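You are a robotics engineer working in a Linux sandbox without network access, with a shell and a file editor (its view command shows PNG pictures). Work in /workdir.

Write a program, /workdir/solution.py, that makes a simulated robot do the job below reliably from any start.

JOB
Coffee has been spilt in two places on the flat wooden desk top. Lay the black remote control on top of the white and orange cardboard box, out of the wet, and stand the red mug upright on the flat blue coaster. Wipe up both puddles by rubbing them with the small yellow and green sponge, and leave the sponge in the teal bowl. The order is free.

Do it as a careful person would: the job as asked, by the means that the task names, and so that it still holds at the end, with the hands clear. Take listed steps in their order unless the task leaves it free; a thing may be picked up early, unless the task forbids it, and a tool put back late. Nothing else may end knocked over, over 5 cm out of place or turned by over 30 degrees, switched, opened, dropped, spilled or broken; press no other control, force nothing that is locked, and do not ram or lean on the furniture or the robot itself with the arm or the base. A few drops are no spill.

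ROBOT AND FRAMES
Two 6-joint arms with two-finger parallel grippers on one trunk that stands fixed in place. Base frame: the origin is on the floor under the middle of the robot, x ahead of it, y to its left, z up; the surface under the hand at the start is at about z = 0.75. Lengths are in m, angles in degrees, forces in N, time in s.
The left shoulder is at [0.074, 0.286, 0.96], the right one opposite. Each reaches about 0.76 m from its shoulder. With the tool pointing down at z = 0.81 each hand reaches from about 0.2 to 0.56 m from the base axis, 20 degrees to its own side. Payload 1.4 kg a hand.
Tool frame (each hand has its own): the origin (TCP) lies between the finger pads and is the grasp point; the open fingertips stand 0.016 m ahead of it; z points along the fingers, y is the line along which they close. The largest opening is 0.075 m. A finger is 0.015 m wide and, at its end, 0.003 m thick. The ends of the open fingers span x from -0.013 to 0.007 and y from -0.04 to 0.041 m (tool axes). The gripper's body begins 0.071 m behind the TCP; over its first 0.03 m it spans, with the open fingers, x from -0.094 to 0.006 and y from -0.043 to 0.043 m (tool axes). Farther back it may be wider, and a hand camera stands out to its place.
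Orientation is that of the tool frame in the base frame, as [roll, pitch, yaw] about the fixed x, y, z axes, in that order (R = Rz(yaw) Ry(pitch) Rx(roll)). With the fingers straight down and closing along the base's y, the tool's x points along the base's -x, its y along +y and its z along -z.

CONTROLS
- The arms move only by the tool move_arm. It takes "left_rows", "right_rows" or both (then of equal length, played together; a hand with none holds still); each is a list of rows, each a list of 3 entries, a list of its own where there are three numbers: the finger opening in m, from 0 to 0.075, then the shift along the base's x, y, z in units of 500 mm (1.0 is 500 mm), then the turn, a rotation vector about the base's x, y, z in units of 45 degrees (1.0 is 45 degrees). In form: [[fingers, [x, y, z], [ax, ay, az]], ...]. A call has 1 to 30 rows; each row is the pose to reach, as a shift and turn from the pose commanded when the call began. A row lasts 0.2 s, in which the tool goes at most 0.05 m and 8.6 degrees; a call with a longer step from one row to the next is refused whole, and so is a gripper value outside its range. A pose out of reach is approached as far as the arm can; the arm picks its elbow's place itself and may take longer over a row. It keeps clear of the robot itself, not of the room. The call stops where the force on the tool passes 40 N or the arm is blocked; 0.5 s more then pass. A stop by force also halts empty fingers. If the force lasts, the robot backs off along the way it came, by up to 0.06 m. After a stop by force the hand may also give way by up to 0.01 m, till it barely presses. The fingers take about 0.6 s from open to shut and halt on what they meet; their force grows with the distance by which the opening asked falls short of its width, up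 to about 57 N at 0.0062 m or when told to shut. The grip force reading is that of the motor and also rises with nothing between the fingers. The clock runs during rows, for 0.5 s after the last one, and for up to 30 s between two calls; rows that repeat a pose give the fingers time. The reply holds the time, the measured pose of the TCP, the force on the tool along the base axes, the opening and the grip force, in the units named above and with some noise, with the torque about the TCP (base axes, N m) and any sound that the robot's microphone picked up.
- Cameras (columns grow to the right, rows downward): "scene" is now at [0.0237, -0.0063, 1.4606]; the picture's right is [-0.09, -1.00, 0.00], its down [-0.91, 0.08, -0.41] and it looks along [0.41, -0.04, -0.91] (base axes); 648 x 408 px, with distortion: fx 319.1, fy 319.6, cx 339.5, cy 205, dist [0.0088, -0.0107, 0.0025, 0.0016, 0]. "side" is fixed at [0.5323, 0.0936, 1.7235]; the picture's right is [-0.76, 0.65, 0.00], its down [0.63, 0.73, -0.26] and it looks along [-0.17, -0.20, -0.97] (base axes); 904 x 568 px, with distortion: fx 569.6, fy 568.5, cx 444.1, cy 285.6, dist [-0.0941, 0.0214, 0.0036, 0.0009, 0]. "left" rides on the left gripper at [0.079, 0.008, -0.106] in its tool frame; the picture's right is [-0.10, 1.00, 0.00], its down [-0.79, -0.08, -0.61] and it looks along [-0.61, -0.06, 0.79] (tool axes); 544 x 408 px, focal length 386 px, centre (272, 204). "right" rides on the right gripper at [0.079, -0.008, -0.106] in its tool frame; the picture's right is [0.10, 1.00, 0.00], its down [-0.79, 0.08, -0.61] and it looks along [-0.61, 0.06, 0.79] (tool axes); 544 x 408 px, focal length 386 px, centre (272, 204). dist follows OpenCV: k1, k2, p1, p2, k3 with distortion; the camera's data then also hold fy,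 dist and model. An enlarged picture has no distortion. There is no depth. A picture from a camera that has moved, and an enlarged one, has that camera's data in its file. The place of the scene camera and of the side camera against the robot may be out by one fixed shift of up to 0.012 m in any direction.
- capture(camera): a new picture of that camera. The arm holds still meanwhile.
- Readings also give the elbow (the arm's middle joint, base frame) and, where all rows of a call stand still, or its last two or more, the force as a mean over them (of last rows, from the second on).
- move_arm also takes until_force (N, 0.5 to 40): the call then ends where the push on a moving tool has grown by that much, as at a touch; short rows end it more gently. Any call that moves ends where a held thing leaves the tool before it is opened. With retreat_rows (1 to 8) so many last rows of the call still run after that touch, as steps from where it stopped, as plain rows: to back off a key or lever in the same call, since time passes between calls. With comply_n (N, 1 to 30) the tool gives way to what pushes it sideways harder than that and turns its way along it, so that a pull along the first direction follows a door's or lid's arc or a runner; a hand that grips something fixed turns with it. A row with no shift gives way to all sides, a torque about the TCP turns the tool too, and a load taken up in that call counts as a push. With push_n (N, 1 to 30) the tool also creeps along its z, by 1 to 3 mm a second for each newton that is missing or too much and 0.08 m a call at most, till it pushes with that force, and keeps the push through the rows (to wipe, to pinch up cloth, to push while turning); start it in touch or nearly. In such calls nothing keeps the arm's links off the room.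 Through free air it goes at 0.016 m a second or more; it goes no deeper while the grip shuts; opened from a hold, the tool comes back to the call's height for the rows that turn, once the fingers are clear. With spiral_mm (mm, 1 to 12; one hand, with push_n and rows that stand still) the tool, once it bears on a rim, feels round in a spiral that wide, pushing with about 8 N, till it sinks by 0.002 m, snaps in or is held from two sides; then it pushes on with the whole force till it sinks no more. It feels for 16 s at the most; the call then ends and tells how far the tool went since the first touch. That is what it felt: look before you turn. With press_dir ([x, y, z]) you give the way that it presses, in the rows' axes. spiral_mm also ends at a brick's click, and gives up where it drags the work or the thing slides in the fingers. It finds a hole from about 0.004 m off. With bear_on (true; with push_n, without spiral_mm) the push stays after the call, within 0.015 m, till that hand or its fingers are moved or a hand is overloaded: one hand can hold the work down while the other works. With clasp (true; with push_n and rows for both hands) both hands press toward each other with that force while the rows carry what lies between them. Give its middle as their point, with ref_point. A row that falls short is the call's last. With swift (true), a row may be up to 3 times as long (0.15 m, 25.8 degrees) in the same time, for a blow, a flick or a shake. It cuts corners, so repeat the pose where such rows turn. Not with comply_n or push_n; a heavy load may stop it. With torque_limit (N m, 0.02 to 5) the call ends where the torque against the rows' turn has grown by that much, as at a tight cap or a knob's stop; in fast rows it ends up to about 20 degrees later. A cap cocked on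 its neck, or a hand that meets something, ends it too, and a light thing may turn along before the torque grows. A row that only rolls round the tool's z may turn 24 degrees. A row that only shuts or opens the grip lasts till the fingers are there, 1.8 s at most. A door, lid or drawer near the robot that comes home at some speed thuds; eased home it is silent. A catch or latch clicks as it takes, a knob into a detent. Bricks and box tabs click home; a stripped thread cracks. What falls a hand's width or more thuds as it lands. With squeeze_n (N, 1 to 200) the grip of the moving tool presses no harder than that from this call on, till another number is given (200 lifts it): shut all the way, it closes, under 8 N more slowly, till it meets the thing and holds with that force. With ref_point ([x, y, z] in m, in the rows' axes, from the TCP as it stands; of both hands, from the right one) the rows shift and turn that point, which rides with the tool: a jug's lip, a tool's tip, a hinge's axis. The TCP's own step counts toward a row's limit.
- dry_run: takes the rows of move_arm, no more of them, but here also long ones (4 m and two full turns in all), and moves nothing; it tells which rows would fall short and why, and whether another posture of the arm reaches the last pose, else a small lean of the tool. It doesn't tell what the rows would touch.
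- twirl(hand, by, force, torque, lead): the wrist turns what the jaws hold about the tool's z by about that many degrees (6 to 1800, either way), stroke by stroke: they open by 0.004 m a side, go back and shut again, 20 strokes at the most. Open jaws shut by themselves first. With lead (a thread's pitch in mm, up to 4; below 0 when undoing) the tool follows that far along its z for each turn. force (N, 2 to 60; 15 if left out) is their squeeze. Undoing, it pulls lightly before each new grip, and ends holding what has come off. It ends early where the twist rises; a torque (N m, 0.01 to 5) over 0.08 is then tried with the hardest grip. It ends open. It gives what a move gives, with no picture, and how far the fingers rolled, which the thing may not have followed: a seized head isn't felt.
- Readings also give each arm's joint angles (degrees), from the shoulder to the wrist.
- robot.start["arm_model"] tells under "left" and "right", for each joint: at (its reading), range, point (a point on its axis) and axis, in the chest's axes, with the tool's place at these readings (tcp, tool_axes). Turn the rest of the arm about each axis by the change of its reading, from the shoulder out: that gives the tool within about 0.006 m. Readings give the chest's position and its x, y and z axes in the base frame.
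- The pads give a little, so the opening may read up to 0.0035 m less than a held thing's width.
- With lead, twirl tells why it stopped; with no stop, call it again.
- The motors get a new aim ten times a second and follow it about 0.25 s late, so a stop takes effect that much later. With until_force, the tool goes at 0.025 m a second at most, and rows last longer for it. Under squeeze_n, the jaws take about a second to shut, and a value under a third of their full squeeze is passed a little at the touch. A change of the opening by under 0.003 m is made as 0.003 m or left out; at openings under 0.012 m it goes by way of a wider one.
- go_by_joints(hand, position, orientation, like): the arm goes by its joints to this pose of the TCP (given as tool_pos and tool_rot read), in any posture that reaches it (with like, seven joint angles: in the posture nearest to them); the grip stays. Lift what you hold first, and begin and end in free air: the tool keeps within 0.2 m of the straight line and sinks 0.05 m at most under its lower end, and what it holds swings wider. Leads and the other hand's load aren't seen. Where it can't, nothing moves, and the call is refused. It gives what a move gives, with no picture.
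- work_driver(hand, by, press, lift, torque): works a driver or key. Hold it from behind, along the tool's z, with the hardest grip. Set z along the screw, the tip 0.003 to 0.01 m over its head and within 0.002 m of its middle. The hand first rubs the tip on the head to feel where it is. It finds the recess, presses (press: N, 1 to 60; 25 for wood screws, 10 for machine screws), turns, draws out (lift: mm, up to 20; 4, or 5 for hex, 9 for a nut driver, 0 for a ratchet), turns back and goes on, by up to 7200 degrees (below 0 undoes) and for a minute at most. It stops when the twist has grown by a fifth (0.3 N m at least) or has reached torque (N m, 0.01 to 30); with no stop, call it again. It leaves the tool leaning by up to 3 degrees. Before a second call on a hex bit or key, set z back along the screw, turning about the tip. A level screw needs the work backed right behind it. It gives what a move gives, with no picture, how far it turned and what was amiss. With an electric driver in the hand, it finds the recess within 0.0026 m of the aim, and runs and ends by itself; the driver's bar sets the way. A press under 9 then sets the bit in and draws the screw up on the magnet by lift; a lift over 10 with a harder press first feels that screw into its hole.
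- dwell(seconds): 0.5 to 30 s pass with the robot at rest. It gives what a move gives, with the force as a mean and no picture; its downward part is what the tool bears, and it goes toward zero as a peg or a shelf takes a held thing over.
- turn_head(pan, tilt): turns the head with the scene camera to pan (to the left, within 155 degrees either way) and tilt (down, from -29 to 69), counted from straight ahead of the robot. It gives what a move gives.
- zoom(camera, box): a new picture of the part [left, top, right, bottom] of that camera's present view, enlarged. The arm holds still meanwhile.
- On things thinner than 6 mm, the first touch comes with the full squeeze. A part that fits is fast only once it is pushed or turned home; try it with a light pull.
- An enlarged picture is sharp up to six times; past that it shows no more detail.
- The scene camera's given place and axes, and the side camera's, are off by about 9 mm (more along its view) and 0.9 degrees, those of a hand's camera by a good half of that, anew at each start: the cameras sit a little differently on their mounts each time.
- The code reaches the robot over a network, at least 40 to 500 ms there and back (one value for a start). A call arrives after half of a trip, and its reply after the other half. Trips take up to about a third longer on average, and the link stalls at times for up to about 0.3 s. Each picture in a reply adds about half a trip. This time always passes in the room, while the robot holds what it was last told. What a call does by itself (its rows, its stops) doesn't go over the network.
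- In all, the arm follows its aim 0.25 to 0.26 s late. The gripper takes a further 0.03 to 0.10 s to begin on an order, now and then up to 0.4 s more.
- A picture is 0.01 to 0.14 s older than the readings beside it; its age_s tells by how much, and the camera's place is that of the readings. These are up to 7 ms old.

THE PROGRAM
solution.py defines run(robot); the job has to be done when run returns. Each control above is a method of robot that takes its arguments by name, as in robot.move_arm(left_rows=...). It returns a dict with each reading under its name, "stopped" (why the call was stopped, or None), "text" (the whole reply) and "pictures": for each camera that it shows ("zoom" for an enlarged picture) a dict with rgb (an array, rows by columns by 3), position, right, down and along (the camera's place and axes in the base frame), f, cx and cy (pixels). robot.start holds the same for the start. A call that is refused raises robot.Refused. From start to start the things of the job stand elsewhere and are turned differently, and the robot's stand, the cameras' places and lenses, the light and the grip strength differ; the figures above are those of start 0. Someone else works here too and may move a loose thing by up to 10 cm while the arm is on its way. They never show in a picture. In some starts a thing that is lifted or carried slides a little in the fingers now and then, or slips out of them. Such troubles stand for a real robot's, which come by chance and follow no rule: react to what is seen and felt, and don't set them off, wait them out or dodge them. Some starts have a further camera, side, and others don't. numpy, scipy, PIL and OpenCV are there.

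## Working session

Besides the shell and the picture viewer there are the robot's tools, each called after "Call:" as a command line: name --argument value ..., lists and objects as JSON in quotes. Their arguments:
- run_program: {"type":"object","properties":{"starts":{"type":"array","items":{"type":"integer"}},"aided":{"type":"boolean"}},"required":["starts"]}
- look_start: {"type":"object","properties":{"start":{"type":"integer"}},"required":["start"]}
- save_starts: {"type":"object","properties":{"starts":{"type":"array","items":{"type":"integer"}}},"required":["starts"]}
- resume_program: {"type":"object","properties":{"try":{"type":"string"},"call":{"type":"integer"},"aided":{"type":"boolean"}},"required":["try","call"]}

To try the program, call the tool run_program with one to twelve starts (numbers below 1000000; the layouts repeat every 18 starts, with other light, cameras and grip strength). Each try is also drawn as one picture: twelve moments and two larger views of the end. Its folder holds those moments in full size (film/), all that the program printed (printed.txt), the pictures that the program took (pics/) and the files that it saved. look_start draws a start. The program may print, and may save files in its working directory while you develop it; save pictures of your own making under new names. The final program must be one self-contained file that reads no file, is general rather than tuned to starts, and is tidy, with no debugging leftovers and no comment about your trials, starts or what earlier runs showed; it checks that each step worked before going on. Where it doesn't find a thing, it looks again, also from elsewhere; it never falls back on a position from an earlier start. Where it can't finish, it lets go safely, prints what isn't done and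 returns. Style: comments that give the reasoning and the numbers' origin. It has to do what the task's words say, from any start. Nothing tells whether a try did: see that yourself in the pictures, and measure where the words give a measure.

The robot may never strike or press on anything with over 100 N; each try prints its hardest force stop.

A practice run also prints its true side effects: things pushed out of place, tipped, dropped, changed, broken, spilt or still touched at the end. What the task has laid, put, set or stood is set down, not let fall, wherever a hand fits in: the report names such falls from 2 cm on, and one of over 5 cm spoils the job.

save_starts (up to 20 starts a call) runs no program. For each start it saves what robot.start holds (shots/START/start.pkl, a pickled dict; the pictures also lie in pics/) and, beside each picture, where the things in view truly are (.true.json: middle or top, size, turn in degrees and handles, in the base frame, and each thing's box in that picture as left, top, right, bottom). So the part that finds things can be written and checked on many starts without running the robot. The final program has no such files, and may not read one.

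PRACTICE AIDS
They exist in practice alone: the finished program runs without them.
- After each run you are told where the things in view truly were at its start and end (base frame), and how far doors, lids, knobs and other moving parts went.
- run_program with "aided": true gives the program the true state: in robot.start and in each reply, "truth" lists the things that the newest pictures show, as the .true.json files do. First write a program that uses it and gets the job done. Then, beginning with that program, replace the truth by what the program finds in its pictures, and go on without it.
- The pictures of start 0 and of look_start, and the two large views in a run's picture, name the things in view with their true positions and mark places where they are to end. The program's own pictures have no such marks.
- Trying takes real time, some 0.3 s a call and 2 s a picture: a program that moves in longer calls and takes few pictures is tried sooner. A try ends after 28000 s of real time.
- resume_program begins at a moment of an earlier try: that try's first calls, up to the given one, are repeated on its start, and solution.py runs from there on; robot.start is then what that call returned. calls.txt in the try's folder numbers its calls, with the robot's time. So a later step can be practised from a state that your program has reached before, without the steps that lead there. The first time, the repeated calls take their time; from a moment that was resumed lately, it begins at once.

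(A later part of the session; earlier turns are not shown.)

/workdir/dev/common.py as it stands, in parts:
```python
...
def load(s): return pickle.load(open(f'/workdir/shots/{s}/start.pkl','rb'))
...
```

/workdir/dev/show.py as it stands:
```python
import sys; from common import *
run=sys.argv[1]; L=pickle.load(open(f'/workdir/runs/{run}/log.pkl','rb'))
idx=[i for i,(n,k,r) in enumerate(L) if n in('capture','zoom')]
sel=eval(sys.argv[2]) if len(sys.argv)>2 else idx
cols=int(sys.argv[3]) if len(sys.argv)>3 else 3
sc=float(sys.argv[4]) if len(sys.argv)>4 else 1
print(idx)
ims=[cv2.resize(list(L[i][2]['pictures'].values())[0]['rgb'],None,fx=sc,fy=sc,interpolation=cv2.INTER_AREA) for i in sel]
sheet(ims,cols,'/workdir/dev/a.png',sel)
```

View /workdir/runs/008_start9/film.png

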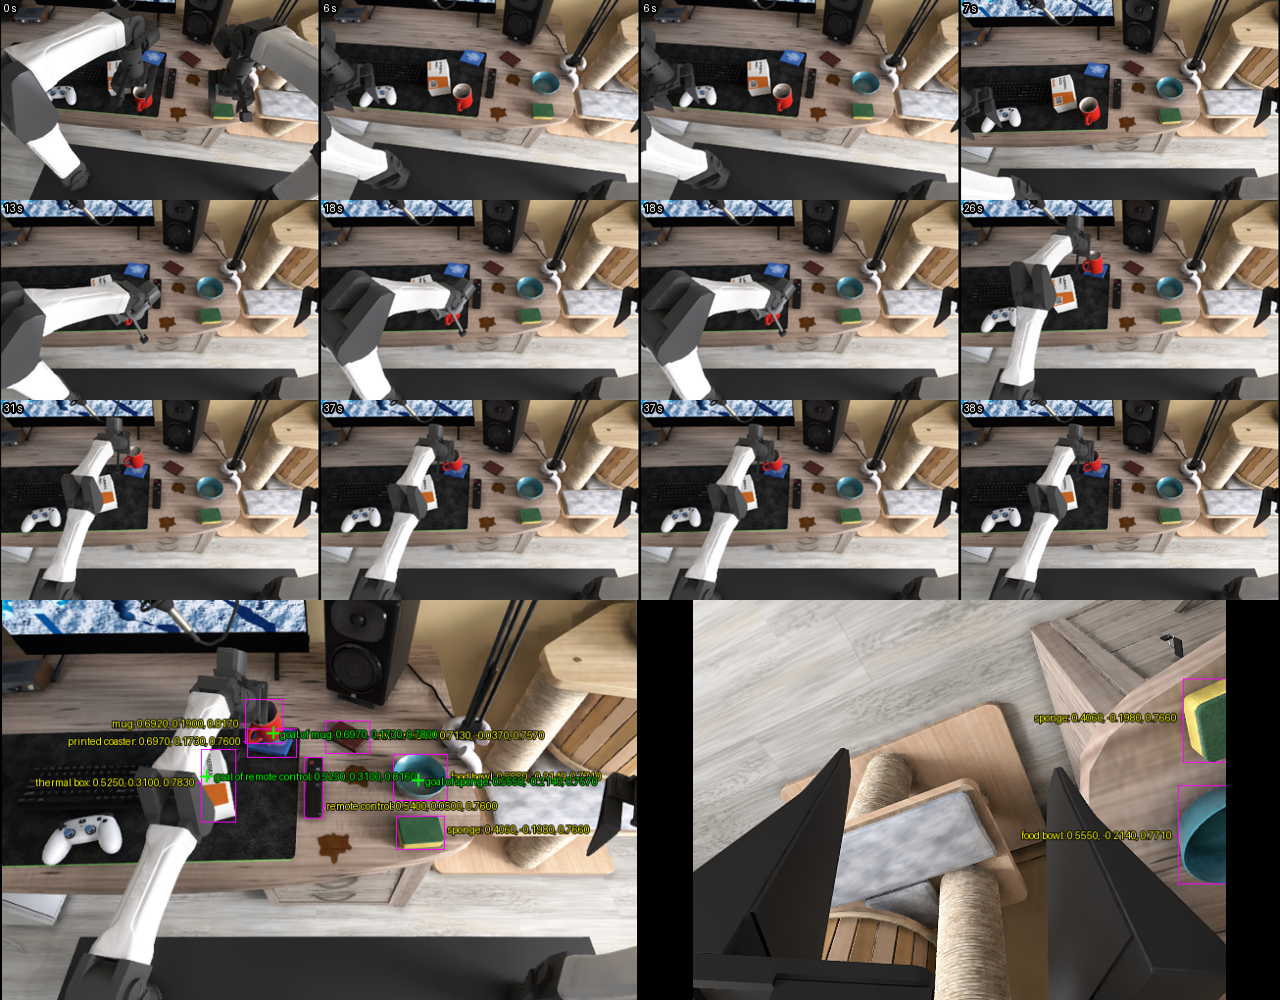

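```bash
cd /workdir/dev; python3 -c "
from common import *; import kin
L=pickle.load(open('/workdir/runs/008_start9/log.pkl','rb'))
k=kin.Kin(L[0][2],'left')
for i in (19,20,21,22,23,26,28,29,30,33,35,36,37,38):
    r=L[i][2]; q=r['left_joint angles']; print(i,q,r['left_tool_pos'],r['left_tool_rot'],k.fk(q)[0].round(3),r['left_force'],r['left_moment'],r['left_elbow'])
print(L[26][2]['text']); print(L[0][2]['arm_model']['left']['range'])
"; python3 show.py 008_start9 "[24,25,27]" 3 1
```

```text
19 [35.8, 20.6, 0.0, 120.5, 28.9, 139.9, 77.3] [0.3949, 0.181, 0.8422] [-179.6, 50.6, -133.6] [0.17  0.024 1.378] [0.5, -0.1, 1.9] [0.07, 0.04, 0.02] [0.1509, 0.2341, 1.2069]
20 [35.8, 20.4, 0.0, 120.5, 27.9, 139.8, 77.3] [0.3981, 0.1786, 0.8432] [-177.7, 50.7, -132.2] [0.167 0.025 1.381] [0.0, -0.9, 3.1] [-0.23, 0.03, -0.07] [0.1509, 0.2341, 1.2069]
21 [35.7, 16.5, 0.0, 116.6, 39.5, 138.7, 77.0] [0.3865, 0.1843, 0.8737] [176.3, 49.0, -137.0] [0.173 0.038 1.381] [-1.1, 0.0, -5.8] [0.06, -0.07, 0.02] [0.1371, 0.2439, 1.213]
22 [35.6, 15.6, 0.0, 115.1, 40.1, 138.7, 77.0] [0.3935, 0.1804, 0.8853] [179.1, 49.4, -134.8] [0.171 0.041 1.388] [-1.2, 0.0, -6.2] [0.07, -0.11, 0.06] [0.134, 0.2469, 1.2139]
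23 [9.4, 58.9, 0.0, 48.3, 23.4, 91.9, 1.7] [0.7034, 0.1975, 0.8909] [-179.9, 49.3, 173.2] [0.546 0.047 1.246] [-14.5, 2.5, -4.8] [0.05, -0.17, 0.08] [0.3028, 0.2599, 1.096]
26 [8.2, 72.8, 0.0, 18.7, 33.5, 90.4, 1.1] [0.7433, 0.2013, 0.9173] [-178.8, 55.0, 173.7] [0.648 0.05  1.165] [-9.5, 0.5, 2.6] [-0.09, 0.06, -0.01] [0.329, 0.2609, 1.0381]
28 [8.1, 69.4, 0.0, 31.8, 23.0, 90.0, 1.2] [0.7462, 0.201, 0.8935] [-178.3, 55.9, 173.9] [0.603 0.051 1.176] [4.7, -0.5, 5.2] [0.08, 0.44, -0.05] [0.324, 0.2622, 1.0529]
29 [8.0, 70.5, 0.0, 33.2, 22.5, 90.0, 1.1] [0.7421, 0.2028, 0.871] [-178.5, 53.8, 173.9] [0.605 0.051 1.163] [4.8, -0.7, 4.6] [0.07, 0.51, -0.03] [0.326, 0.262, 1.0481]
30 [8.1, 70.5, 0.0, 33.4, 22.3, 90.0, 1.1] [0.7422, 0.2028, 0.8709] [-178.5, 53.9, 173.9] [0.604 0.05  1.163] [11.5, -1.8, 4.4] [0.06, 0.59, -0.06] [0.326, 0.262, 1.0481]
33 [8.0, 69.8, 0.0, 35.7, 19.4, 90.0, 1.1] [0.745, 0.2023, 0.8705] [-178.4, 55.1, 174.0] [0.592 0.052 1.169] [7.8, -1.3, 5.9] [0.04, 0.6, -0.04] [0.3251, 0.263, 1.0511]
35 [8.0, 69.2, 0.0, 37.0, 18.4, 90.0, 1.1] [0.7444, 0.2024, 0.8696] [-178.3, 55.3, 174.0] [0.587 0.052 1.173] [2.7, -0.3, 8.3] [0.03, 0.79, -0.1] [0.324, 0.2629, 1.0541]
36 [8.3, 75.3, 0.0, 20.1, 29.6, 90.7, 1.1] [0.7494, 0.2012, 0.8891] [-179.2, 54.9, 173.6] [0.644 0.047 1.137] [-17.2, 3.1, 5.8] [-0.2, 0.2, -0.07] [0.333, 0.2601, 1.027]
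37 [8.1, 72.9, 0.0, 29.2, 26.6, 90.5, 1.7] [0.7375, 0.2033, 0.8601] [-178.4, 51.2, 174.6] [0.626 0.049 1.144] [-12.6, 1.4, -4.3] [-0.04, -0.02, -0.03] [0.33, 0.261, 1.0381]
38 [8.2, 74.0, 0.0, 30.2, 27.9, 90.7, 1.8] [0.7279, 0.205, 0.8365] [-178.7, 47.8, 174.5] [0.633 0.048 1.131] [-0.4, -0.2, -2.4] [-0.07, 0.02, -0.02] [0.3309, 0.2611, 1.0329]
time: 27.6
left_tool_pos: [0.7433, 0.2013, 0.9173]
left_tool_rot: [-178.8, 55.0, 173.7]
left_force: [-9.5, 0.5, 2.6]
left_moment: [-0.09, 0.06, -0.01]
left_width: 0.0082
left_gripper_force: 50.1
left_joint angles: [8.2, 72.8, 0.0, 18.7, 33.5, 90.4, 1.1]
left_elbow: [0.329, 0.2609, 1.0381]
left hand out of reach, approached as far as the arm can: row 4 (row 4: the arm is stretched; short by 0.006 m and 0.0 degrees)
right_tool_pos: [0.2412, -0.4318, 0.9995]
right_tool_rot: [-179.6, 0.0, 150.1]
right_force: [2.4, -1.1, 1.3]
right_moment: [-0.07, 0.01, -0.01]
right_width: 0.075
right_gripper_force: 0.0
right_joint angles: [-34.8, -0.8, 0.0, 101.0, 79.8, 90.4, -4.8]
right_elbow: [0.073, -0.309, 1.2241]
left joints allow a turn about the tool's z of: [30.0, -20.0]
chest position: [0.0001, -0.0001, 0.9598]
chest axes: [[1.0, 0.0, 0.0001], [0.0, 1.0, 0.0], [-0.0001, 0.0, 1.0]]
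head pan, tilt: [0.0, 58.0]
[[-148.0, 173.0], [-88.0, 118.0], [0.0, 0.0], [2.0, 175.0], [-88.0, 88.0], [2.0, 178.0], [-118.0, 118.0]]
[2, 4, 6, 7, 8, 9, 11, 12, 14, 24, 25, 27]
```

View /workdir/dev/a.png

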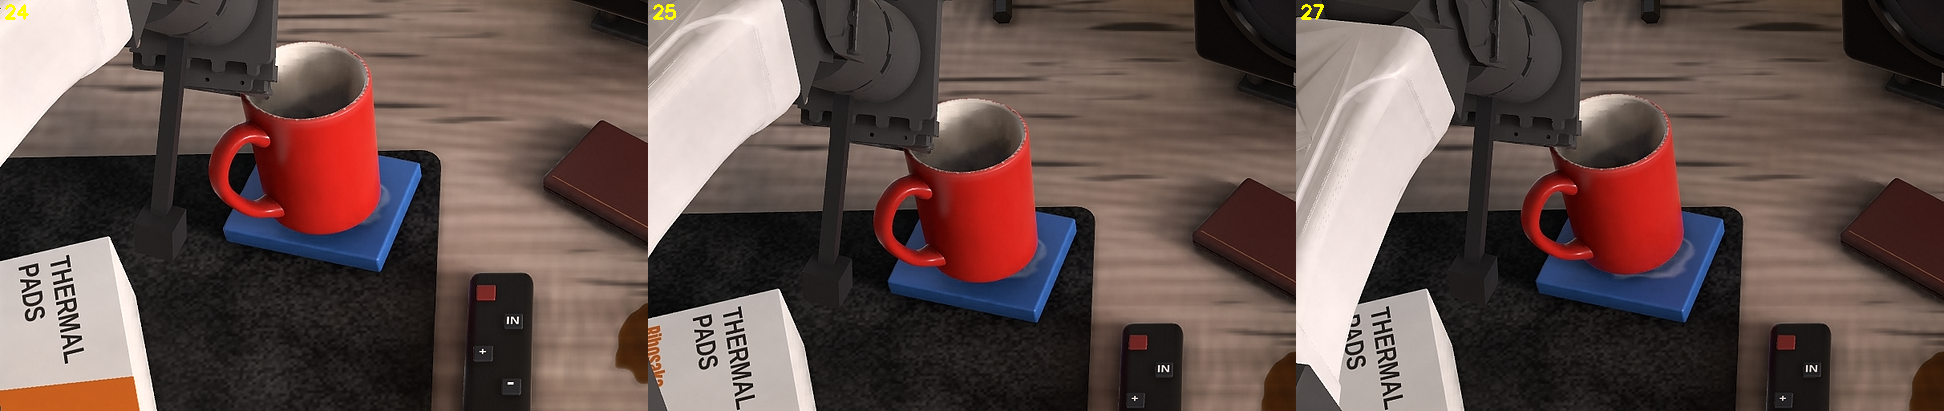

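```bash
cd /workdir; wc -l src/*.py; cat src/a_head.py src/b_vision.py
```

```text
   51 src/a_head.py
  362 src/b_vision.py
  335 src/c_arm.py
  125 src/d_desk.py
  122 src/e_plan.py
  270 src/f_job.py
 1265 total
"""Tidy the desk: mug onto the coaster, remote onto the box, wipe up, sponge into the bowl."""
import itertools
import re
from collections import Counter
from dataclasses import dataclass, replace

import cv2
import numpy as np
from scipy.ndimage import map_coordinates
from scipy.optimize import least_squares
from scipy.spatial.transform import Rotation

UP = np.array([0.0, 0.0, 1.0])
DESK_Z = 0.75                  # top of the desk
MAT_Z = 0.753                  # top of the black desk mat
WORK_X = (0.18, 0.82)          # the part of the desk where the things of the job are sought
WORK_Y = (-0.50, 0.45)
OPEN = 0.075                   # widest opening of the fingers


class Setback(Exception):
    """A step did not work out; the hand is put in order and the desk looked over again."""


def turn(vector):
    """Rotation matrix for a rotation vector in degrees."""
    return Rotation.from_rotvec(vector, degrees=True).as_matrix()


def turn_between(start, end):
    """Rotation vector (degrees, base axes) that takes one orientation to another."""
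    return Rotation.from_matrix(end @ start.T).as_rotvec(degrees=True)


def along(yaw):
    """Level unit vector that points to the given yaw."""
    return np.array([np.cos(np.radians(yaw)), np.sin(np.radians(yaw)), 0.0])


def bearing(vector):
    return np.degrees(np.arctan2(vector[1], vector[0]))


def wrap(angle, period=360.0):
    return (angle + period / 2) % period - period / 2


def level_gap(a, b):
    """Distance between two points as seen from above."""
    return float(np.hypot(a[0] - b[0], a[1] - b[1]))


# ------------------------------------------------------------------------------ the things

@dataclass(frozen=True)
class Shape:
    """An upright block with rounded corners, known by its colour. Sizes are measured, in m."""
    colour: str
    length: float
    width: float
    height: float
    corner: float
    bevel: float = 0.0         # how much is cut off its level edges

    @property
    def is_round(self):
        return self.corner >= self.length / 2

    def ring(self, z, inset=0.0):
        """The block's level section at height z, in its own axes."""
        radius = max(self.corner - inset, 0.0)
        a, b = self.length / 2 - inset - radius, self.width / 2 - inset - radius
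        steps = np.linspace(0, 90, 9 if self.is_round else 4)
        return np.array([(sx * a, sy * b, z) + radius * along(90 * quarter + step)
                         for quarter, (sx, sy) in enumerate([(1, 1), (-1, 1), (-1, -1), (1, -1)])
                         for step in steps])


MUG = Shape("red", 0.078, 0.078, 0.095, 0.039)
COASTER = Shape("blue", 0.110, 0.090, 0.014, 0.001, 0.001)
BOX = Shape("carton", 0.170, 0.095, 0.060, 0.001)
REMOTE = Shape("dark", 0.180, 0.040, 0.018, 0.007, 0.004)
BOWL = Shape("teal", 0.132, 0.132, 0.041, 0.066)
SPONGE = Shape("foam", 0.094, 0.064, 0.032, 0.006, 0.002)
SPONGE_ON_EDGE = Shape("foam", 0.094, 0.032, 0.064, 0.004, 0.002)
WALLET = Shape("leather", 0.105, 0.080, 0.014, 0.006, 0.002)
POWER_KEY = np.array([0.068, 0.009, 0.021])    # the remote's red key, in the remote's own axes
# Middle line of the mug's handle: (distance from the mug's axis, height).
HANDLE = np.array([(0.048, 0.081), (0.060, 0.081), (0.070, 0.070), (0.072, 0.055),
                   (0.066, 0.040), (0.050, 0.028)])
HANDLE_RADIUS = 0.008


@dataclass
class Thing:
    """A shape at a place. For the mug, yaw is the way its handle points."""
    shape: Shape
    foot: np.ndarray           # middle of its underside
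    yaw: float = 0.0
    support: float = 0.0       # share of its outline that the picture bore out

    @property
    def top(self):
        return self.foot[2] + self.shape.height

    def place(self, own):
        return own @ turn(self.yaw * UP).T + self.foot

    def own(self, points):
        return (points - self.foot) @ turn(self.yaw * UP)

    def shifted(self, shift):
        return replace(self, foot=self.foot + shift)

    def corners(self):
        s = self.shape
        return self.place(np.vstack([s.ring(0, s.bevel), s.ring(s.bevel),
                                     s.ring(s.height - s.bevel), s.ring(s.height, s.bevel)]))

    def handle(self):
        return self.place(np.c_[HANDLE[:, 0], np.zeros(len(HANDLE)), HANDLE[:, 1]])

    def balls(self):
        """Its surface as balls (x, y, z, r), close enough together to keep it off other things."""
        s = self.shape
        line = s.ring(0)
        ends = np.cumsum(np.linalg.norm(line - np.roll(line, 1, axis=0), axis=1))
        marks = np.arange(0, ends[-1], 0.015)
        ring = np.stack([np.interp(marks, ends, line[:, k], period=ends[-1]) for k in range(3)], axis=1)
        points = self.place(np.vstack([ring + z * UP for z in np.linspace(0, s.height, 3)]))
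        balls = np.c_[points, np.zeros(len(points))]
        return np.vstack([balls, np.c_[self.handle(), np.full(len(HANDLE), HANDLE_RADIUS)]]) if s is MUG else balls

    def covers(self, point, margin=0.0):
        """Whether a point lies over the thing, at least a margin within its outline."""
        s, own = self.shape, np.abs(self.own(point))
        if s.is_round:
            return np.hypot(own[0], own[1]) < s.corner - margin
        return own[0] < s.length / 2 - margin and own[1] < s.width / 2 - margin

    def handle_gap(self, points):
        return np.linalg.norm(points[:, None] - self.handle(), axis=2).min(axis=1) - HANDLE_RADIUS

    def gap(self, points):
        """Distance of each point from the thing; below zero inside it."""
        s, own = self.shape, self.own(points)
        flat = np.abs(own[..., :2]) - (s.length / 2 - s.corner, s.width / 2 - s.corner)
        side = (np.linalg.norm(np.maximum(flat, 0), axis=-1)
                + np.minimum(flat.max(axis=-1), 0) - s.corner)
        above = own[..., 2] - s.height
        gap = np.hypot(np.maximum(side, 0), np.maximum(above, 0)) + np.minimum(np.maximum(side, above), 0)
        return np.minimum(gap, self.handle_gap(points)) if s is MUG else gap

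    def border(self, view):
        """Closed line in space round the part of the thing that shows its colour."""
        if self.shape is BOWL:         # its outer wall mirrors the desk, so only the rim counts
            return self.place(BOWL.ring(BOWL.height))
        if self.shape is not MUG:
            corners = self.corners()
            hull = cv2.convexHull(view.project(corners).astype(np.float32), returnPoints=False)
            return corners[hull.ravel()]
        # The mug is white inside, so only the near half of its wall is red.
        radius = MUG.corner
        half = np.degrees(np.arccos(min(radius / max(level_gap(view.pos, self.foot), 1e-3), 0.9)))
        arc = np.array([along(bearing(view.pos - self.foot) + a) for a in np.linspace(-half, half, 19)])
        return self.foot + np.vstack([arc * (radius - 0.002) + 0.002 * UP,
                                      arc[-1] * radius + 0.012 * UP,
                                      arc[::-1] * radius + MUG.height * UP,
                                      arc[0] * radius + 0.012 * UP])


# ------------------------------------------------------------------------------ seeing

class View:
    """A picture without distortion (a hand's, or an enlarged one) and where it was taken from."""

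    def __init__(self, picture):
        self.rgb = picture["rgb"]
        self.size = np.array(self.rgb.shape[1::-1])
        self.f = picture["f"]
        self.centre = np.array([picture["cx"], picture["cy"]]) - 0.5    # counted in pixel middles
        self.pos = np.array(picture["position"], float)
        self.axes = Rotation.from_matrix(
            np.array([picture["right"], picture["down"], picture["along"]]).T).as_matrix()
        self.hidden = np.zeros(self.rgb.shape[:2], np.uint8)            # where something is in the way
        smooth = cv2.GaussianBlur(self.rgb.astype(np.float32) / 255, (0, 0), 0.8)
        self.hue, self.sat, self.val = cv2.split(cv2.cvtColor(smooth, cv2.COLOR_RGB2HSV))

    def project(self, points):
        own = (points - self.pos) @ self.axes
        return own[..., :2] / np.maximum(own[..., 2:], 0.01) * self.f + self.centre

    def on_level(self, pixels, z):
        """Where the pixels' rays meet the level plane at height z."""
        flat = (np.asarray(pixels, float) - self.centre) / self.f
        rays = np.concatenate([flat, np.ones_like(flat[..., :1])], axis=-1) @ self.axes.T
        return self.pos + rays * (z - self.pos[2]) / np.minimum(rays[..., 2:], -1e-3)

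    def scale(self, point):
        """Pixels per metre at a point."""
        return self.f / max((point - self.pos) @ self.axes[:, 2], 0.03)

    def cover(self, points, margin=0):
        """Mask of the pixels that the points' hull takes up, widened by a margin in pixels."""
        hull = cv2.convexHull(np.clip(self.project(points), -3000, 3000).round().astype(np.int32))
        mask = cv2.fillConvexPoly(np.zeros_like(self.hidden), hull, 1)
        return cv2.polylines(mask, [hull], True, 1, 2 * margin + 1)

    def hide(self, points, margin=3):
        self.hidden |= self.cover(points, margin)

    def sees(self, pixels):
        inside = np.all((pixels > 2) & (pixels < self.size - 3), axis=-1)
        return inside & (pick(self.hidden, pixels) == 0)

    def evidence(self, colour):
        """A map that is higher by about 1 on a thing of this colour than around it.

        The bounds lie well outside the spread of hue and saturation that light and
        cameras cause, and between the colours that are alike (mug and wallet, box and
        coffee, bowl and coaster).
        """
        hue, sat, val = self.hue, self.sat, self.val
        if colour == "dark":           # the remote is at least three times darker than wood or box
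            return -np.log(val + 0.06) / np.log(3.0)

        def tint(low, high, least_sat, least_val):
            return ((hue - low) % 360 < high - low) & (sat > least_sat) & (val > least_val)

        if colour == "red":
            mask = tint(-15, 11, 0.62, 0.12)
        elif colour == "key":
            mask = tint(-20, 12, 0.42, 0.15)
        elif colour == "blue":
            mask = tint(204, 240, 0.25, 0.30)
        elif colour == "teal":
            mask = tint(160, 203, 0.18, 0.10)
        elif colour == "foam":
            mask = tint(75, 165, 0.22, 0.08) | tint(40, 75, 0.35, 0.12)
        elif colour == "leather":
            mask = tint(-20, 15, 0.28, 0.06) & (sat < 0.66) & (val < 0.6)
        elif colour == "coffee":
            mask = tint(14, 39, 0.50, 0.06) & (val < 0.62)
        elif colour == "orange":
            mask = tint(14, 42, 0.50, 0.55)
        else:                          # carton: orange or white
            mask = tint(14, 42, 0.50, 0.45) | ((sat < 0.14) & (val > 0.42))
        return mask.astype(np.float32)


def pick(image, pixels):
    """Values of an image at the nearest pixels."""
    u = np.clip(np.rint(pixels[..., 0]).astype(int), 0, image.shape[1] - 1)
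    v = np.clip(np.rint(pixels[..., 1]).astype(int), 0, image.shape[0] - 1)
    return image[v, u]


def outline(view, thing, count=120):
    """Points evenly spread along a thing's border in the picture, and their outward normals."""
    line = thing.border(view)
    line = np.vstack([line, line[:1]])
    pixels = view.project(line)
    sides = np.diff(pixels, axis=0)
    length = np.linalg.norm(sides, axis=1) + 1e-9
    ends = np.cumsum(np.linalg.norm(np.diff(line, axis=0), axis=1) + 1e-9)
    marks = (np.arange(count) + 0.5) / count * ends[-1]
    index = np.searchsorted(ends, marks)
    points = np.stack([np.interp(marks, np.r_[0, ends], line[:, k]) for k in range(3)], axis=1)
    sense = np.sign(cv2.contourArea(pixels.astype(np.float32), oriented=True))
    return points, (sense * np.c_[sides[:, 1], -sides[:, 0]] / length[:, None])[index]


def trace_edges(contrast, pixels, normals, reach):
    """Along each normal, the best step within reach: its place and its strength from 0 to 1."""
    offsets = np.arange(-reach, reach + 0.1, 0.5)
    spots = pixels + offsets[:, None, None] * normals
    steps = np.clip(contrast(spots, normals), 0, None)
    best = (steps * (1 - 0.3 * np.abs(offsets[:, None]) / reach)).argmax(axis=0)
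    near = np.abs(offsets[:, None] - offsets[best]) <= 3
    weights = steps ** 2 * near + 1e-9
    shift = (weights * offsets[:, None]).sum(axis=0) / weights.sum(axis=0)
    return pixels + shift[:, None] * normals, np.minimum(steps[best, np.arange(len(best))], 1.0)


def sample(image, pixels):
    return map_coordinates(image, [pixels[..., 1], pixels[..., 0]], order=1, mode="nearest")


def softened(miss, limit):
    """Misses that count less and less beyond the limit, so that stray edges do no harm."""
    return miss / np.sqrt(1 + (miss / limit) ** 2)


def search(view, guess, span, yaws):
    """Slide and turn the guess over a grid, and keep the place where its outline fits best."""
    evidence = view.evidence(guess.shape.colour)
    step = 0.004
    depth = max(step * view.scale(guess.foot), 2.0)
    evidence = cv2.GaussianBlur(evidence, (0, 0), depth / 2)
    grid = np.arange(-span, span + step / 2, step)
    shifts = np.array([(x, y, 0.0) for x in grid for y in grid])
    best, best_score = guess, -np.inf
    for yaw in yaws:
        points, normals = outline(view, replace(guess, yaw=yaw), 60)
        pixels = view.project(points + shifts[:, None])
        steps = pick(evidence, pixels - depth * normals) - pick(evidence, pixels + depth * normals)
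        score = (np.clip(steps, -1, 1) * view.sees(pixels)).mean(axis=1)
        if score.max() > best_score:
            best_score = score.max()
            best = replace(guess, foot=guess.foot + shifts[score.argmax()], yaw=yaw)
    return best


def refine(view, guess, slack=0.05, rise=0.0, lean=0.0, pivot=None):
    """Fit a thing's outline to the edges in the picture.

    slack and rise (m) say how unsure the guess's place and height are. A hand's camera
    leans by some degrees more than it reads; with lean (degrees) and a pivot (the TCP) that
    is fitted too, so that the result is right relative to the fingers. Returns the thing
    and the lean as a rotation vector.
    """
    evidence = view.evidence(guess.shape.colour)
    spread = np.array([slack, slack, rise, 0.0 if guess.shape.is_round else 20.0, lean, lean])
    pivot = guess.foot if pivot is None else pivot

    def contrast(spots, normals):
        return sample(evidence, spots - 2 * normals) - sample(evidence, spots + 2 * normals)

    def posed(state):
        change = state * spread
        thing = replace(guess, foot=guess.foot + change[:3], yaw=guess.yaw + change[3])
        return thing, np.r_[change[4:], 0.0]

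    def shown(points, tip):
        return view.project((points - pivot) @ turn(tip) + pivot)

    state = np.zeros(6)
    wide = max(0.007 * view.scale(guess.foot), 5.0)
    for reach in (wide, wide, wide * 0.6, 5.0, 4.0):
        thing, tip = posed(state)
        points, normals = outline(view, thing)
        own = thing.own(points)
        edges, strength = trace_edges(contrast, shown(points, tip), normals, reach)
        weight = strength * view.sees(edges) * (strength > 0.3)

        def misses(state):
            thing, tip = posed(state)
            return ((shown(thing.place(own), tip) - edges) * normals).sum(axis=1)

        # Neighbouring edge points err together, so each counts as if it were 3 px uncertain.
        state = least_squares(
            lambda s: np.r_[weight * softened(misses(s), reach / 2) / 3, s], state).x
    thing, tip = posed(state)
    borne_out = (weight > 0) & (np.abs(misses(state)) < max(2.0, wide / 4))
    visible = view.sees(shown(thing.place(own), tip))
    thing.support = borne_out.sum() / max(visible.sum(), len(own) / 3)
    return thing, tip


def blobs(view, mask, z, least_area, most_area=1.0):
    """Patches of a mask over the work area, largest first, each as its points at height z."""
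    mask = (mask > 0.5).astype(np.uint8) & (1 - view.hidden)
    mask = cv2.morphologyEx(mask, cv2.MORPH_OPEN, np.ones((3, 3), np.uint8))
    count, labels, stats, middles = cv2.connectedComponentsWithStats(mask)
    found = []
    for k in np.argsort(-stats[1:, cv2.CC_STAT_AREA]) + 1:
        middle = view.on_level(middles[k], z)
        area = stats[k, cv2.CC_STAT_AREA] / view.scale(middle) ** 2
        if (least_area <= area <= most_area and WORK_X[0] < middle[0] < WORK_X[1]
                and WORK_Y[0] < middle[1] < WORK_Y[1]):
            found.append(view.on_level(np.argwhere(labels == k)[:, ::-1], z))
    return found


def seek(view, guess, span, twist=90.0):
    """The best fit within a span (m) and a twist (degrees) of the guess."""
    steps = 0 if guess.shape.is_round else int(twist / 7.5)
    return refine(view, search(view, guess, span, guess.yaw + 7.5 * np.arange(-steps, steps + 1)))[0]


def find(view, shape, z):
    """The best fit of a shape that stands at height z, sought round the patches of its colour."""
    level = z + shape.height / 2
    if shape is REMOTE:     # by its red key, or as a dark patch of its size, keys down
        seeds = [(patch, 0.08) for patch in blobs(view, view.evidence("key"), level, 3e-5, 3e-4)[:4]]
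        seeds += [(patch, 0.03) for patch in blobs(view, view.val < 0.25, level, 4e-3, 1.1e-2)[:2]]
    elif shape is BOX:      # white is everywhere, so by its orange end
        seeds = [(patch, 0.07) for patch in blobs(view, view.evidence("orange"), level, 5e-4)[:3]]
    else:
        seeds = [(patch, 0.04) for patch in blobs(view, view.evidence(shape.colour), level, 3e-4)[:3]]
    fits = [seek(view, Thing(shape, np.r_[patch.mean(axis=0)[:2], z]), span) for patch, span in seeds]
    return max(fits, key=lambda thing: thing.support, default=Thing(shape, np.zeros(3)))


def at_level(view, thing, z):
    """The thing fitted anew as standing at another height along the same line of sight."""
    half = thing.shape.height / 2
    foot = view.on_level(view.project(thing.foot + half * UP), z + half) - half * UP
    return seek(view, replace(thing, foot=foot), 0.012, 0.0)


def find_handle(view, mug):
    """Turn the mug to where most of its handle falls on red outside of its body."""
    red = cv2.GaussianBlur(view.evidence("red"), (0, 0), 1.5)
    body = view.cover(mug.corners(), 2)
    yaws = np.arange(-180.0, 180.0, 4.0)
    scores = []
    for yaw in yaws:
        pixels = view.project(replace(mug, yaw=yaw).handle())
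        scores.append(((pick(red, pixels) - 0.3) * (pick(body, pixels) == 0)).sum())
    scores = np.convolve(np.tile(scores, 3), np.ones(3), "same")[len(yaws):2 * len(yaws)]
    return replace(mug, yaw=float(yaws[scores.argmax()]))
```

```bash
cd /workdir; cat src/c_arm.py
```

```text
# ------------------------------------------------------------------------------ the arms

@dataclass(frozen=True)
class Pose:
    """A place of the TCP. The fingers point down, leaning forward by tilt toward heading."""
    pos: np.ndarray
    heading: float
    tilt: float

    @property
    def axes(self):
        return turn(self.heading * UP) @ turn([0, -self.tilt, 0]) @ np.diag([-1.0, 1.0, -1.0])

    def shifted(self, shift):
        return replace(self, pos=self.pos + shift)

    def at_height(self, z):
        return replace(self, pos=np.r_[self.pos[:2], z])


@dataclass(frozen=True)
class Hold:
    """How a thing sits in the fingers."""
    name: str
    shape: Shape
    foot: np.ndarray           # from the TCP: ahead along the heading, to the left, up
    yaw: float                 # from the heading
    tilt: float
    opening: float             # of the fingers before taking it and after letting go

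    def thing_at(self, pose):
        return Thing(self.shape, pose.pos + turn(pose.heading * UP) @ self.foot, pose.heading + self.yaw)

    def pose_for(self, foot, heading):
        return Pose(foot - turn(heading * UP) @ self.foot, heading, self.tilt)


# A finger, measured in the hands' own pictures: at each z of the tool, the x of its
# slanted edge and its thickness. Its straight edge lies at x = 0.006.
FINGER_Z = np.array([0.016, 0.008, 0.0, -0.010, -0.020, -0.030, -0.040, -0.055])
FINGER_X = np.array([-0.0046, -0.0126, -0.0193, -0.0257, -0.0322, -0.0385, -0.047, -0.066])
FINGER_THICK = np.array([0.0027, 0.0033, 0.0042, 0.0055, 0.0087, 0.013, 0.017, 0.021])
TIP_DROP = 0.016               # the fingertips lie this far below the TCP, at any tilt used here


def finger(side, width):
    """Corner points of one finger in the tool's axes."""
    return np.array([(x, side * (width / 2 + out), z)
                     for z, slant, thick in zip(FINGER_Z, FINGER_X, FINGER_THICK)
                     for x in (0.006, slant) for out in (0.0, thick)])


def finger_edges(width):
    """The lines along which a hand's camera sees the fingers end, in the tool's axes."""
    lines = []
    for side in (-1, 1):
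        z = np.linspace(0.014, -0.022, 20)
        lines.append(np.c_[np.interp(-z, -FINGER_Z, FINGER_X), np.full(20, side * width / 2), z])
        z = np.linspace(0.015, -0.038, 24)
        lines.append(np.c_[np.interp(-z, [-0.016, 0.0], [0.004, 0.006]),
                           side * (width / 2 + np.interp(-z, -FINGER_Z, FINGER_THICK)), z])
        lines.append(np.array([(0.003, side * (width / 2 + out), 0.016) for out in (0.0008, 0.002)]))
    return lines


class Arm:
    """One arm: its reach, its soft joints and its hand's camera."""

    def __init__(self, robot, side):
        self.robot, self.side = robot, side
        self.outward = 1.0 if side == "left" else -1.0
        model = robot.start["arm_model"][side]
        joints = np.array(model["point"]) + robot.start["chest position"]
        self.base, shoulder, _, elbow, wrist = joints[:5]
        self.shoulder_z, self.shoulder_out = shoulder[2], level_gap(shoulder, self.base)
        self.upper, self.fore = np.linalg.norm(elbow - shoulder), np.linalg.norm(wrist - elbow)
        self.read(robot.start)
        # Rows count from the pose last commanded, so that pose is kept as the aim. The trim
        # is how far the aim has to lie off the wanted pose to make up for sag and friction.
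        self.aim_pos, self.aim_axes = self.pos, self.axes
        self.pose = Pose(self.pos, bearing(-self.axes[:, 0]), 0.0)
        self.trim_pos, self.trim_turn = np.zeros(3), np.zeros(3)
        self.opening = self.width
        self.mount = np.zeros(6)       # error of the camera's mount: shift (m) and turn (degrees)
        self.offset = np.zeros(3)      # where this hand finds things, less where the head sees them
        self.load = None               # the Hold of what it has taken up
        self.taken_from = None

    def read(self, reply):
        self.pos = np.array(reply[self.side + "_tool_pos"], float)
        self.axes = Rotation.from_euler("xyz", reply[self.side + "_tool_rot"], degrees=True).as_matrix()
        self.width = reply[self.side + "_width"]
        self.squeeze = reply[self.side + "_gripper_force"]
        self.elbow = np.array(reply[self.side + "_elbow"], float)

    # -- reach and room

    def posture(self, pose):
        """The margin (degrees) to the nearest end of a joint, and balls (x, y, z, r) round the wrist."""
        axes = pose.axes
        # From the arm model: the last two axes cross here, 0.074 m beyond the wrist's pitch joint.
        centre = pose.pos + axes @ (-0.044, 0.0, -0.166)
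        out = along(bearing(centre - self.base))
        across = np.cross(UP, out)
        link = axes[:, 2] - across * (axes[:, 2] @ across)
        link /= np.linalg.norm(link)
        wrist = centre - 0.074 * link
        ahead, high = (wrist - self.base) @ out - self.shoulder_out, wrist[2] - self.shoulder_z
        cosine = (ahead ** 2 + high ** 2 - self.upper ** 2 - self.fore ** 2) / (2 * self.upper * self.fore)
        bend = np.arccos(np.clip(cosine, -1, 1))
        lift = np.arctan2(ahead, high) - np.arctan2(self.fore * np.sin(bend),
                                                    self.upper + self.fore * np.cos(bend))
        elbow = np.degrees(bend) + 13.75                   # the elbow reads 13.75 when straight
        pitch = 180 - np.degrees(np.arctan2(link @ out, -link[2]) + lift) - elbow
        front = np.cross(link, across)
        roll = np.degrees(np.arctan2(axes[:, 1] @ front, axes[:, 1] @ np.cross(front, axes[:, 2])))
        sway = np.degrees(np.arcsin(axes[:, 2] @ across))
        margin = min(elbow - 30, 175 - elbow, 88 - abs(pitch), 88 - abs(sway), 118 - abs(roll),
                     88 + np.degrees(lift), (level_gap(centre, self.base) - 0.10) * 500)
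        balls = np.array([np.r_[centre, 0.035], np.r_[centre + 0.055 * front, 0.037], np.r_[wrist, 0.045]])
        return margin, balls

    def body(self, pose, width):
        """The hand and wrist at a pose as balls (x, y, z, r): (fingers, all the rest)."""
        fingers = np.vstack([finger(-1, width), finger(1, width)])
        rest = np.array([(x, y, -0.076, 0.005) for x in (0.006, -0.094) for y in (-0.043, 0.043)]
                        + [(x, 0.008 * self.outward, -0.117, r)
                           for x, r in ((0.0, 0.01), (0.03, 0.008), (0.055, 0.008), (0.081, 0.017))])
        axes = pose.axes
        rest[:, :3] = rest[:, :3] @ axes.T + pose.pos
        return (np.c_[fingers @ axes.T + pose.pos, np.zeros(len(fingers))],
                np.vstack([rest, self.posture(pose)[1]]))

    def hide_in(self, view):
        """Mark the arm where it stands in the way of the head's camera."""
        fingers, rest = self.body(self.pose, self.width)
        cube = np.array(list(itertools.product((-0.85, 0.85), repeat=3)))
        elbow = np.r_[self.elbow, 0.055]
        shoulder = np.r_[self.base[:2], self.shoulder_z, 0.06]
        for part in (fingers[:32], fingers[32:], rest[:-1], [rest[-2], rest[-1]],
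                     [rest[-1], elbow], [elbow, shoulder]):
            view.hide(np.vstack([ball[:3] + (ball[3] + 0.008) * cube for ball in part]) - self.offset, 0)

    def facing(self, pos, heading):
        """The heading, counted so that it lies within half a turn of the arm's own direction."""
        own = bearing(pos - self.base)
        return own + wrap(heading - own)

    def between(self, start, end, share):
        """A pose on the way. It swings round the shoulder, and so stays within reach."""
        swing = [bearing(p.pos - self.base) for p in (start, end)]
        radius = [level_gap(p.pos, self.base) for p in (start, end)]

        def mix(pair):
            return pair[0] + share * (pair[1] - pair[0])

        pos = self.base + mix(radius) * along(mix(swing))
        return Pose(np.r_[pos[:2], mix([start.pos[2], end.pos[2]])],
                    mix([start.heading, end.heading]), mix([start.tilt, end.tilt]))

    # -- moving

    def play(self, poses):
        """Command poses, one a row, with the trim added."""
        trim = turn(self.trim_turn)
        aims = [(pose.pos + self.trim_pos, trim @ pose.axes) for pose in poses]
        for _ in range(60):
            # Short calls keep every row's turn well below half a turn, where it would be ambiguous.
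            aims = self.within_limits(aims)
            aims = aims[self.send(aims[:20]):]
            if not aims:
                self.pose = poses[-1]
                return
        self.halt("it is stopped again and again")

    def within_limits(self, aims):
        """The same way, with rows put in where a step is over the robot's 0.05 m or 8.6 degrees."""
        rows, last = [], (self.aim_pos, self.aim_axes)
        for pos, axes in aims:
            twist = turn_between(last[1], axes)
            parts = int(max(np.linalg.norm(pos - last[0]) / 0.048, np.linalg.norm(twist) / 8.2)) + 1
            rows += [(last[0] + (pos - last[0]) * k / parts, turn(twist * k / parts) @ last[1])
                     for k in range(1, parts + 1)]
            last = pos, axes
        return rows

    def send(self, aims):
        """One call of the robot. Returns how many of the rows are done."""
        rows = [[float(self.opening), ((pos - self.aim_pos) / 0.5).tolist(),
                 (turn_between(self.aim_axes, axes) / 45).tolist()] for pos, axes in aims]
        reply = self.robot.move_arm(**{self.side + "_rows": rows})
        self.read(reply)
        if not reply["stopped"]:
            self.aim_pos, self.aim_axes = aims[-1]
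            return len(aims)
        # After a stop the robot takes the place that the tool got to as its command.
        self.aim_pos, self.aim_axes = self.pos, self.axes
        row = re.search(r"row (\d+)", reply["stopped"])
        # A soft thing that gives in the grip can pass for lost; the grip itself knows better.
        if row and "left the tool" in reply["stopped"] and (self.holds() or self.opening > self.width + 0.003):
            return int(row.group(1)) - 1
        self.halt(reply["stopped"])

    def halt(self, reason):
        self.pose = Pose(self.pos, self.facing(self.pos, bearing(self.axes[:, 1]) - 90),
                         np.degrees(np.arccos(np.clip(-self.axes[2, 2], -1, 1))))
        self.drop_trim()
        raise Setback(f"the {self.side} arm was stopped: {reason}")

    def carried(self):
        """The held thing, where the readings put it."""
        return self.load.thing_at(replace(self.pose, pos=self.pos))

    def holds(self):
        """Whether the fingers press on something: empty, they shut fully or read next to no force."""
        return self.width > 0.003 and self.squeeze > 2.0

    def move(self, end, pace=0.03):
        """Go to a pose by about pace metres a row."""
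        turning = np.linalg.norm([end.heading - self.pose.heading, end.tilt - self.pose.tilt])
        rows = int(max(np.linalg.norm(end.pos - self.pose.pos) / pace, turning / min(pace * 300, 7.0))) + 1
        self.play([self.between(self.pose, end, k / rows) for k in range(1, rows + 1)])

    def settle(self, within=0.002, tries=3, height=True):
        """The soft joints stop short of the aim; add what is missing to the trim."""
        for _ in range(tries):
            short = (self.pose.pos - self.pos) * (1, 1, height)
            askew = turn_between(self.axes, self.pose.axes)
            if np.linalg.norm(short) < within and np.linalg.norm(askew) < 1.2:
                return
            if np.linalg.norm(short) > 0.04:
                raise Setback(f"the {self.side} hand is held up on its way")
            self.trim_pos = self.trim_pos + short
            self.trim_turn = self.trim_turn + askew * (np.linalg.norm(askew) >= 1.2)
            self.play([self.pose])

    def sink(self, end, step=0.009):
        """Go down to a pose in short steps, each making up for what the last fell short by.

        All joints keep turning the same way like this, so their friction drags the hand by
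        the same amount throughout, and it keeps to its line within about a millimetre.
        """
        start = self.pose
        steps = int((start.pos[2] - end.pos[2]) / step) + 1
        for k in range(1, steps + 1):
            short = self.pose.pos - self.pos
            if np.linalg.norm(short) > (0.02 if k == 1 else 0.011):
                raise Setback(f"the {self.side} hand has met something on its way down")
            self.trim_pos = self.trim_pos + short * (1, 1, 0.5)
            self.play([end.at_height(start.pos[2] + (end.pos[2] - start.pos[2]) * k / steps)])

    def touch_down(self, lowest, lag=0.004):
        """Go on down until something holds the hand up; the last move must have been downward.

        The force reading is mostly friction, but the arm is a spring of about 0.45 N/mm,
        so a few mm more lag behind the aim tell of a touch of about 2 N.
        """
        free = self.pos[2] - self.aim_pos[2]
        while self.pos[2] - self.aim_pos[2] < free + lag:
            if self.pos[2] < lowest:
                return False
            self.play([self.pose.shifted(-0.004 * UP)])
        return True

    def relax(self, press):
        """Aim at the very place where the hand is, so that it doesn't spring when it lets go."""
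        self.drop_trim()
        self.play([replace(self.pose, pos=self.pos - press * UP)])

    def drop_trim(self):
        self.trim_pos, self.trim_turn = np.zeros(3), np.zeros(3)

    def set_opening(self, opening):
        self.opening = opening
        self.play([self.pose] * 2)

    # -- the hand's camera

    def take(self):
        return View(self.robot.capture(camera=self.side)["pictures"][self.side])

    def look(self, lean=(0.0, 0.0, 0.0)):
        """A picture from the hand, with the fingers marked and its mount and lean put right."""
        view = self.take()
        view.pos = view.pos + view.axes @ self.mount[:3]
        view.axes = view.axes @ turn(self.mount[3:])
        for side in (-1, 1):
            points = finger(side, self.width) @ self.axes.T + self.pos
            view.hide(points[:20], 5)
            view.hide(points[16:], 5)
        view.pos, view.axes = self.pos + turn(lean) @ (view.pos - self.pos), turn(lean) @ view.axes
        return view

    def calibrate(self, shots):
        """Find how the camera sits on its mount, from where the open fingers show in its pictures.

        A shot is (view, TCP, tool axes). The fingers stay put while the background changes,
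        so the mean of the pictures' edges shows them alone.
        """
        view, pos, axes = shots[0]
        lines = [(line @ axes.T + pos - view.pos) @ view.axes for line in finger_edges(OPEN)]
        logs = [cv2.GaussianBlur(np.log(shot[0].rgb.astype(np.float32) + 12), (0, 0), 1.0) for shot in shots]

        def shown(points, shift):
            moved = points - shift
            return moved[..., :2] / moved[..., 2:] * view.f + view.centre

        def contrast(spots, normals):
            steps = [np.linalg.norm(pick(log, spots + 1.5 * normals) - pick(log, spots - 1.5 * normals), axis=-1)
                     for log in logs]
            return np.mean(np.tanh(np.array(steps) / 0.5), axis=0)

        tangents = np.vstack([np.gradient(shown(line, 0.0), axis=0) for line in lines])
        normals = tangents[:, ::-1] * (1, -1) / np.linalg.norm(tangents, axis=1, keepdims=True)
        points = np.vstack(lines)
        # The mount is out by about 3 mm across the view and 6 mm along it: search four times as far.
        across = np.arange(-0.012, 0.0121, 0.0008)
        best, best_score = np.zeros(3), -1.0
        for depth in np.arange(-0.026, 0.0261, 0.0015):
            shifts = np.array([(x, y, depth) for x in across for y in across])
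            score = contrast(shown(points, shifts[:, None]), normals).mean(axis=1)
            if score.max() > best_score:
                best, best_score = shifts[score.argmax()], score.max()
        edges, strength = trace_edges(contrast, shown(points, best), normals, 3.0)
        spread = np.array([0.004, 0.004, 0.008, 0.3, 0.3, 0.3])

        def misses(state):
            mount = state * spread
            miss = ((shown((points - mount[:3]) @ turn(mount[3:]), 0.0) - edges) * normals).sum(axis=1)
            return np.r_[strength * softened(miss, 1.5), state]

        self.mount = least_squares(misses, np.r_[best, 0, 0, 0] / spread).x * spread
        return best_score
```

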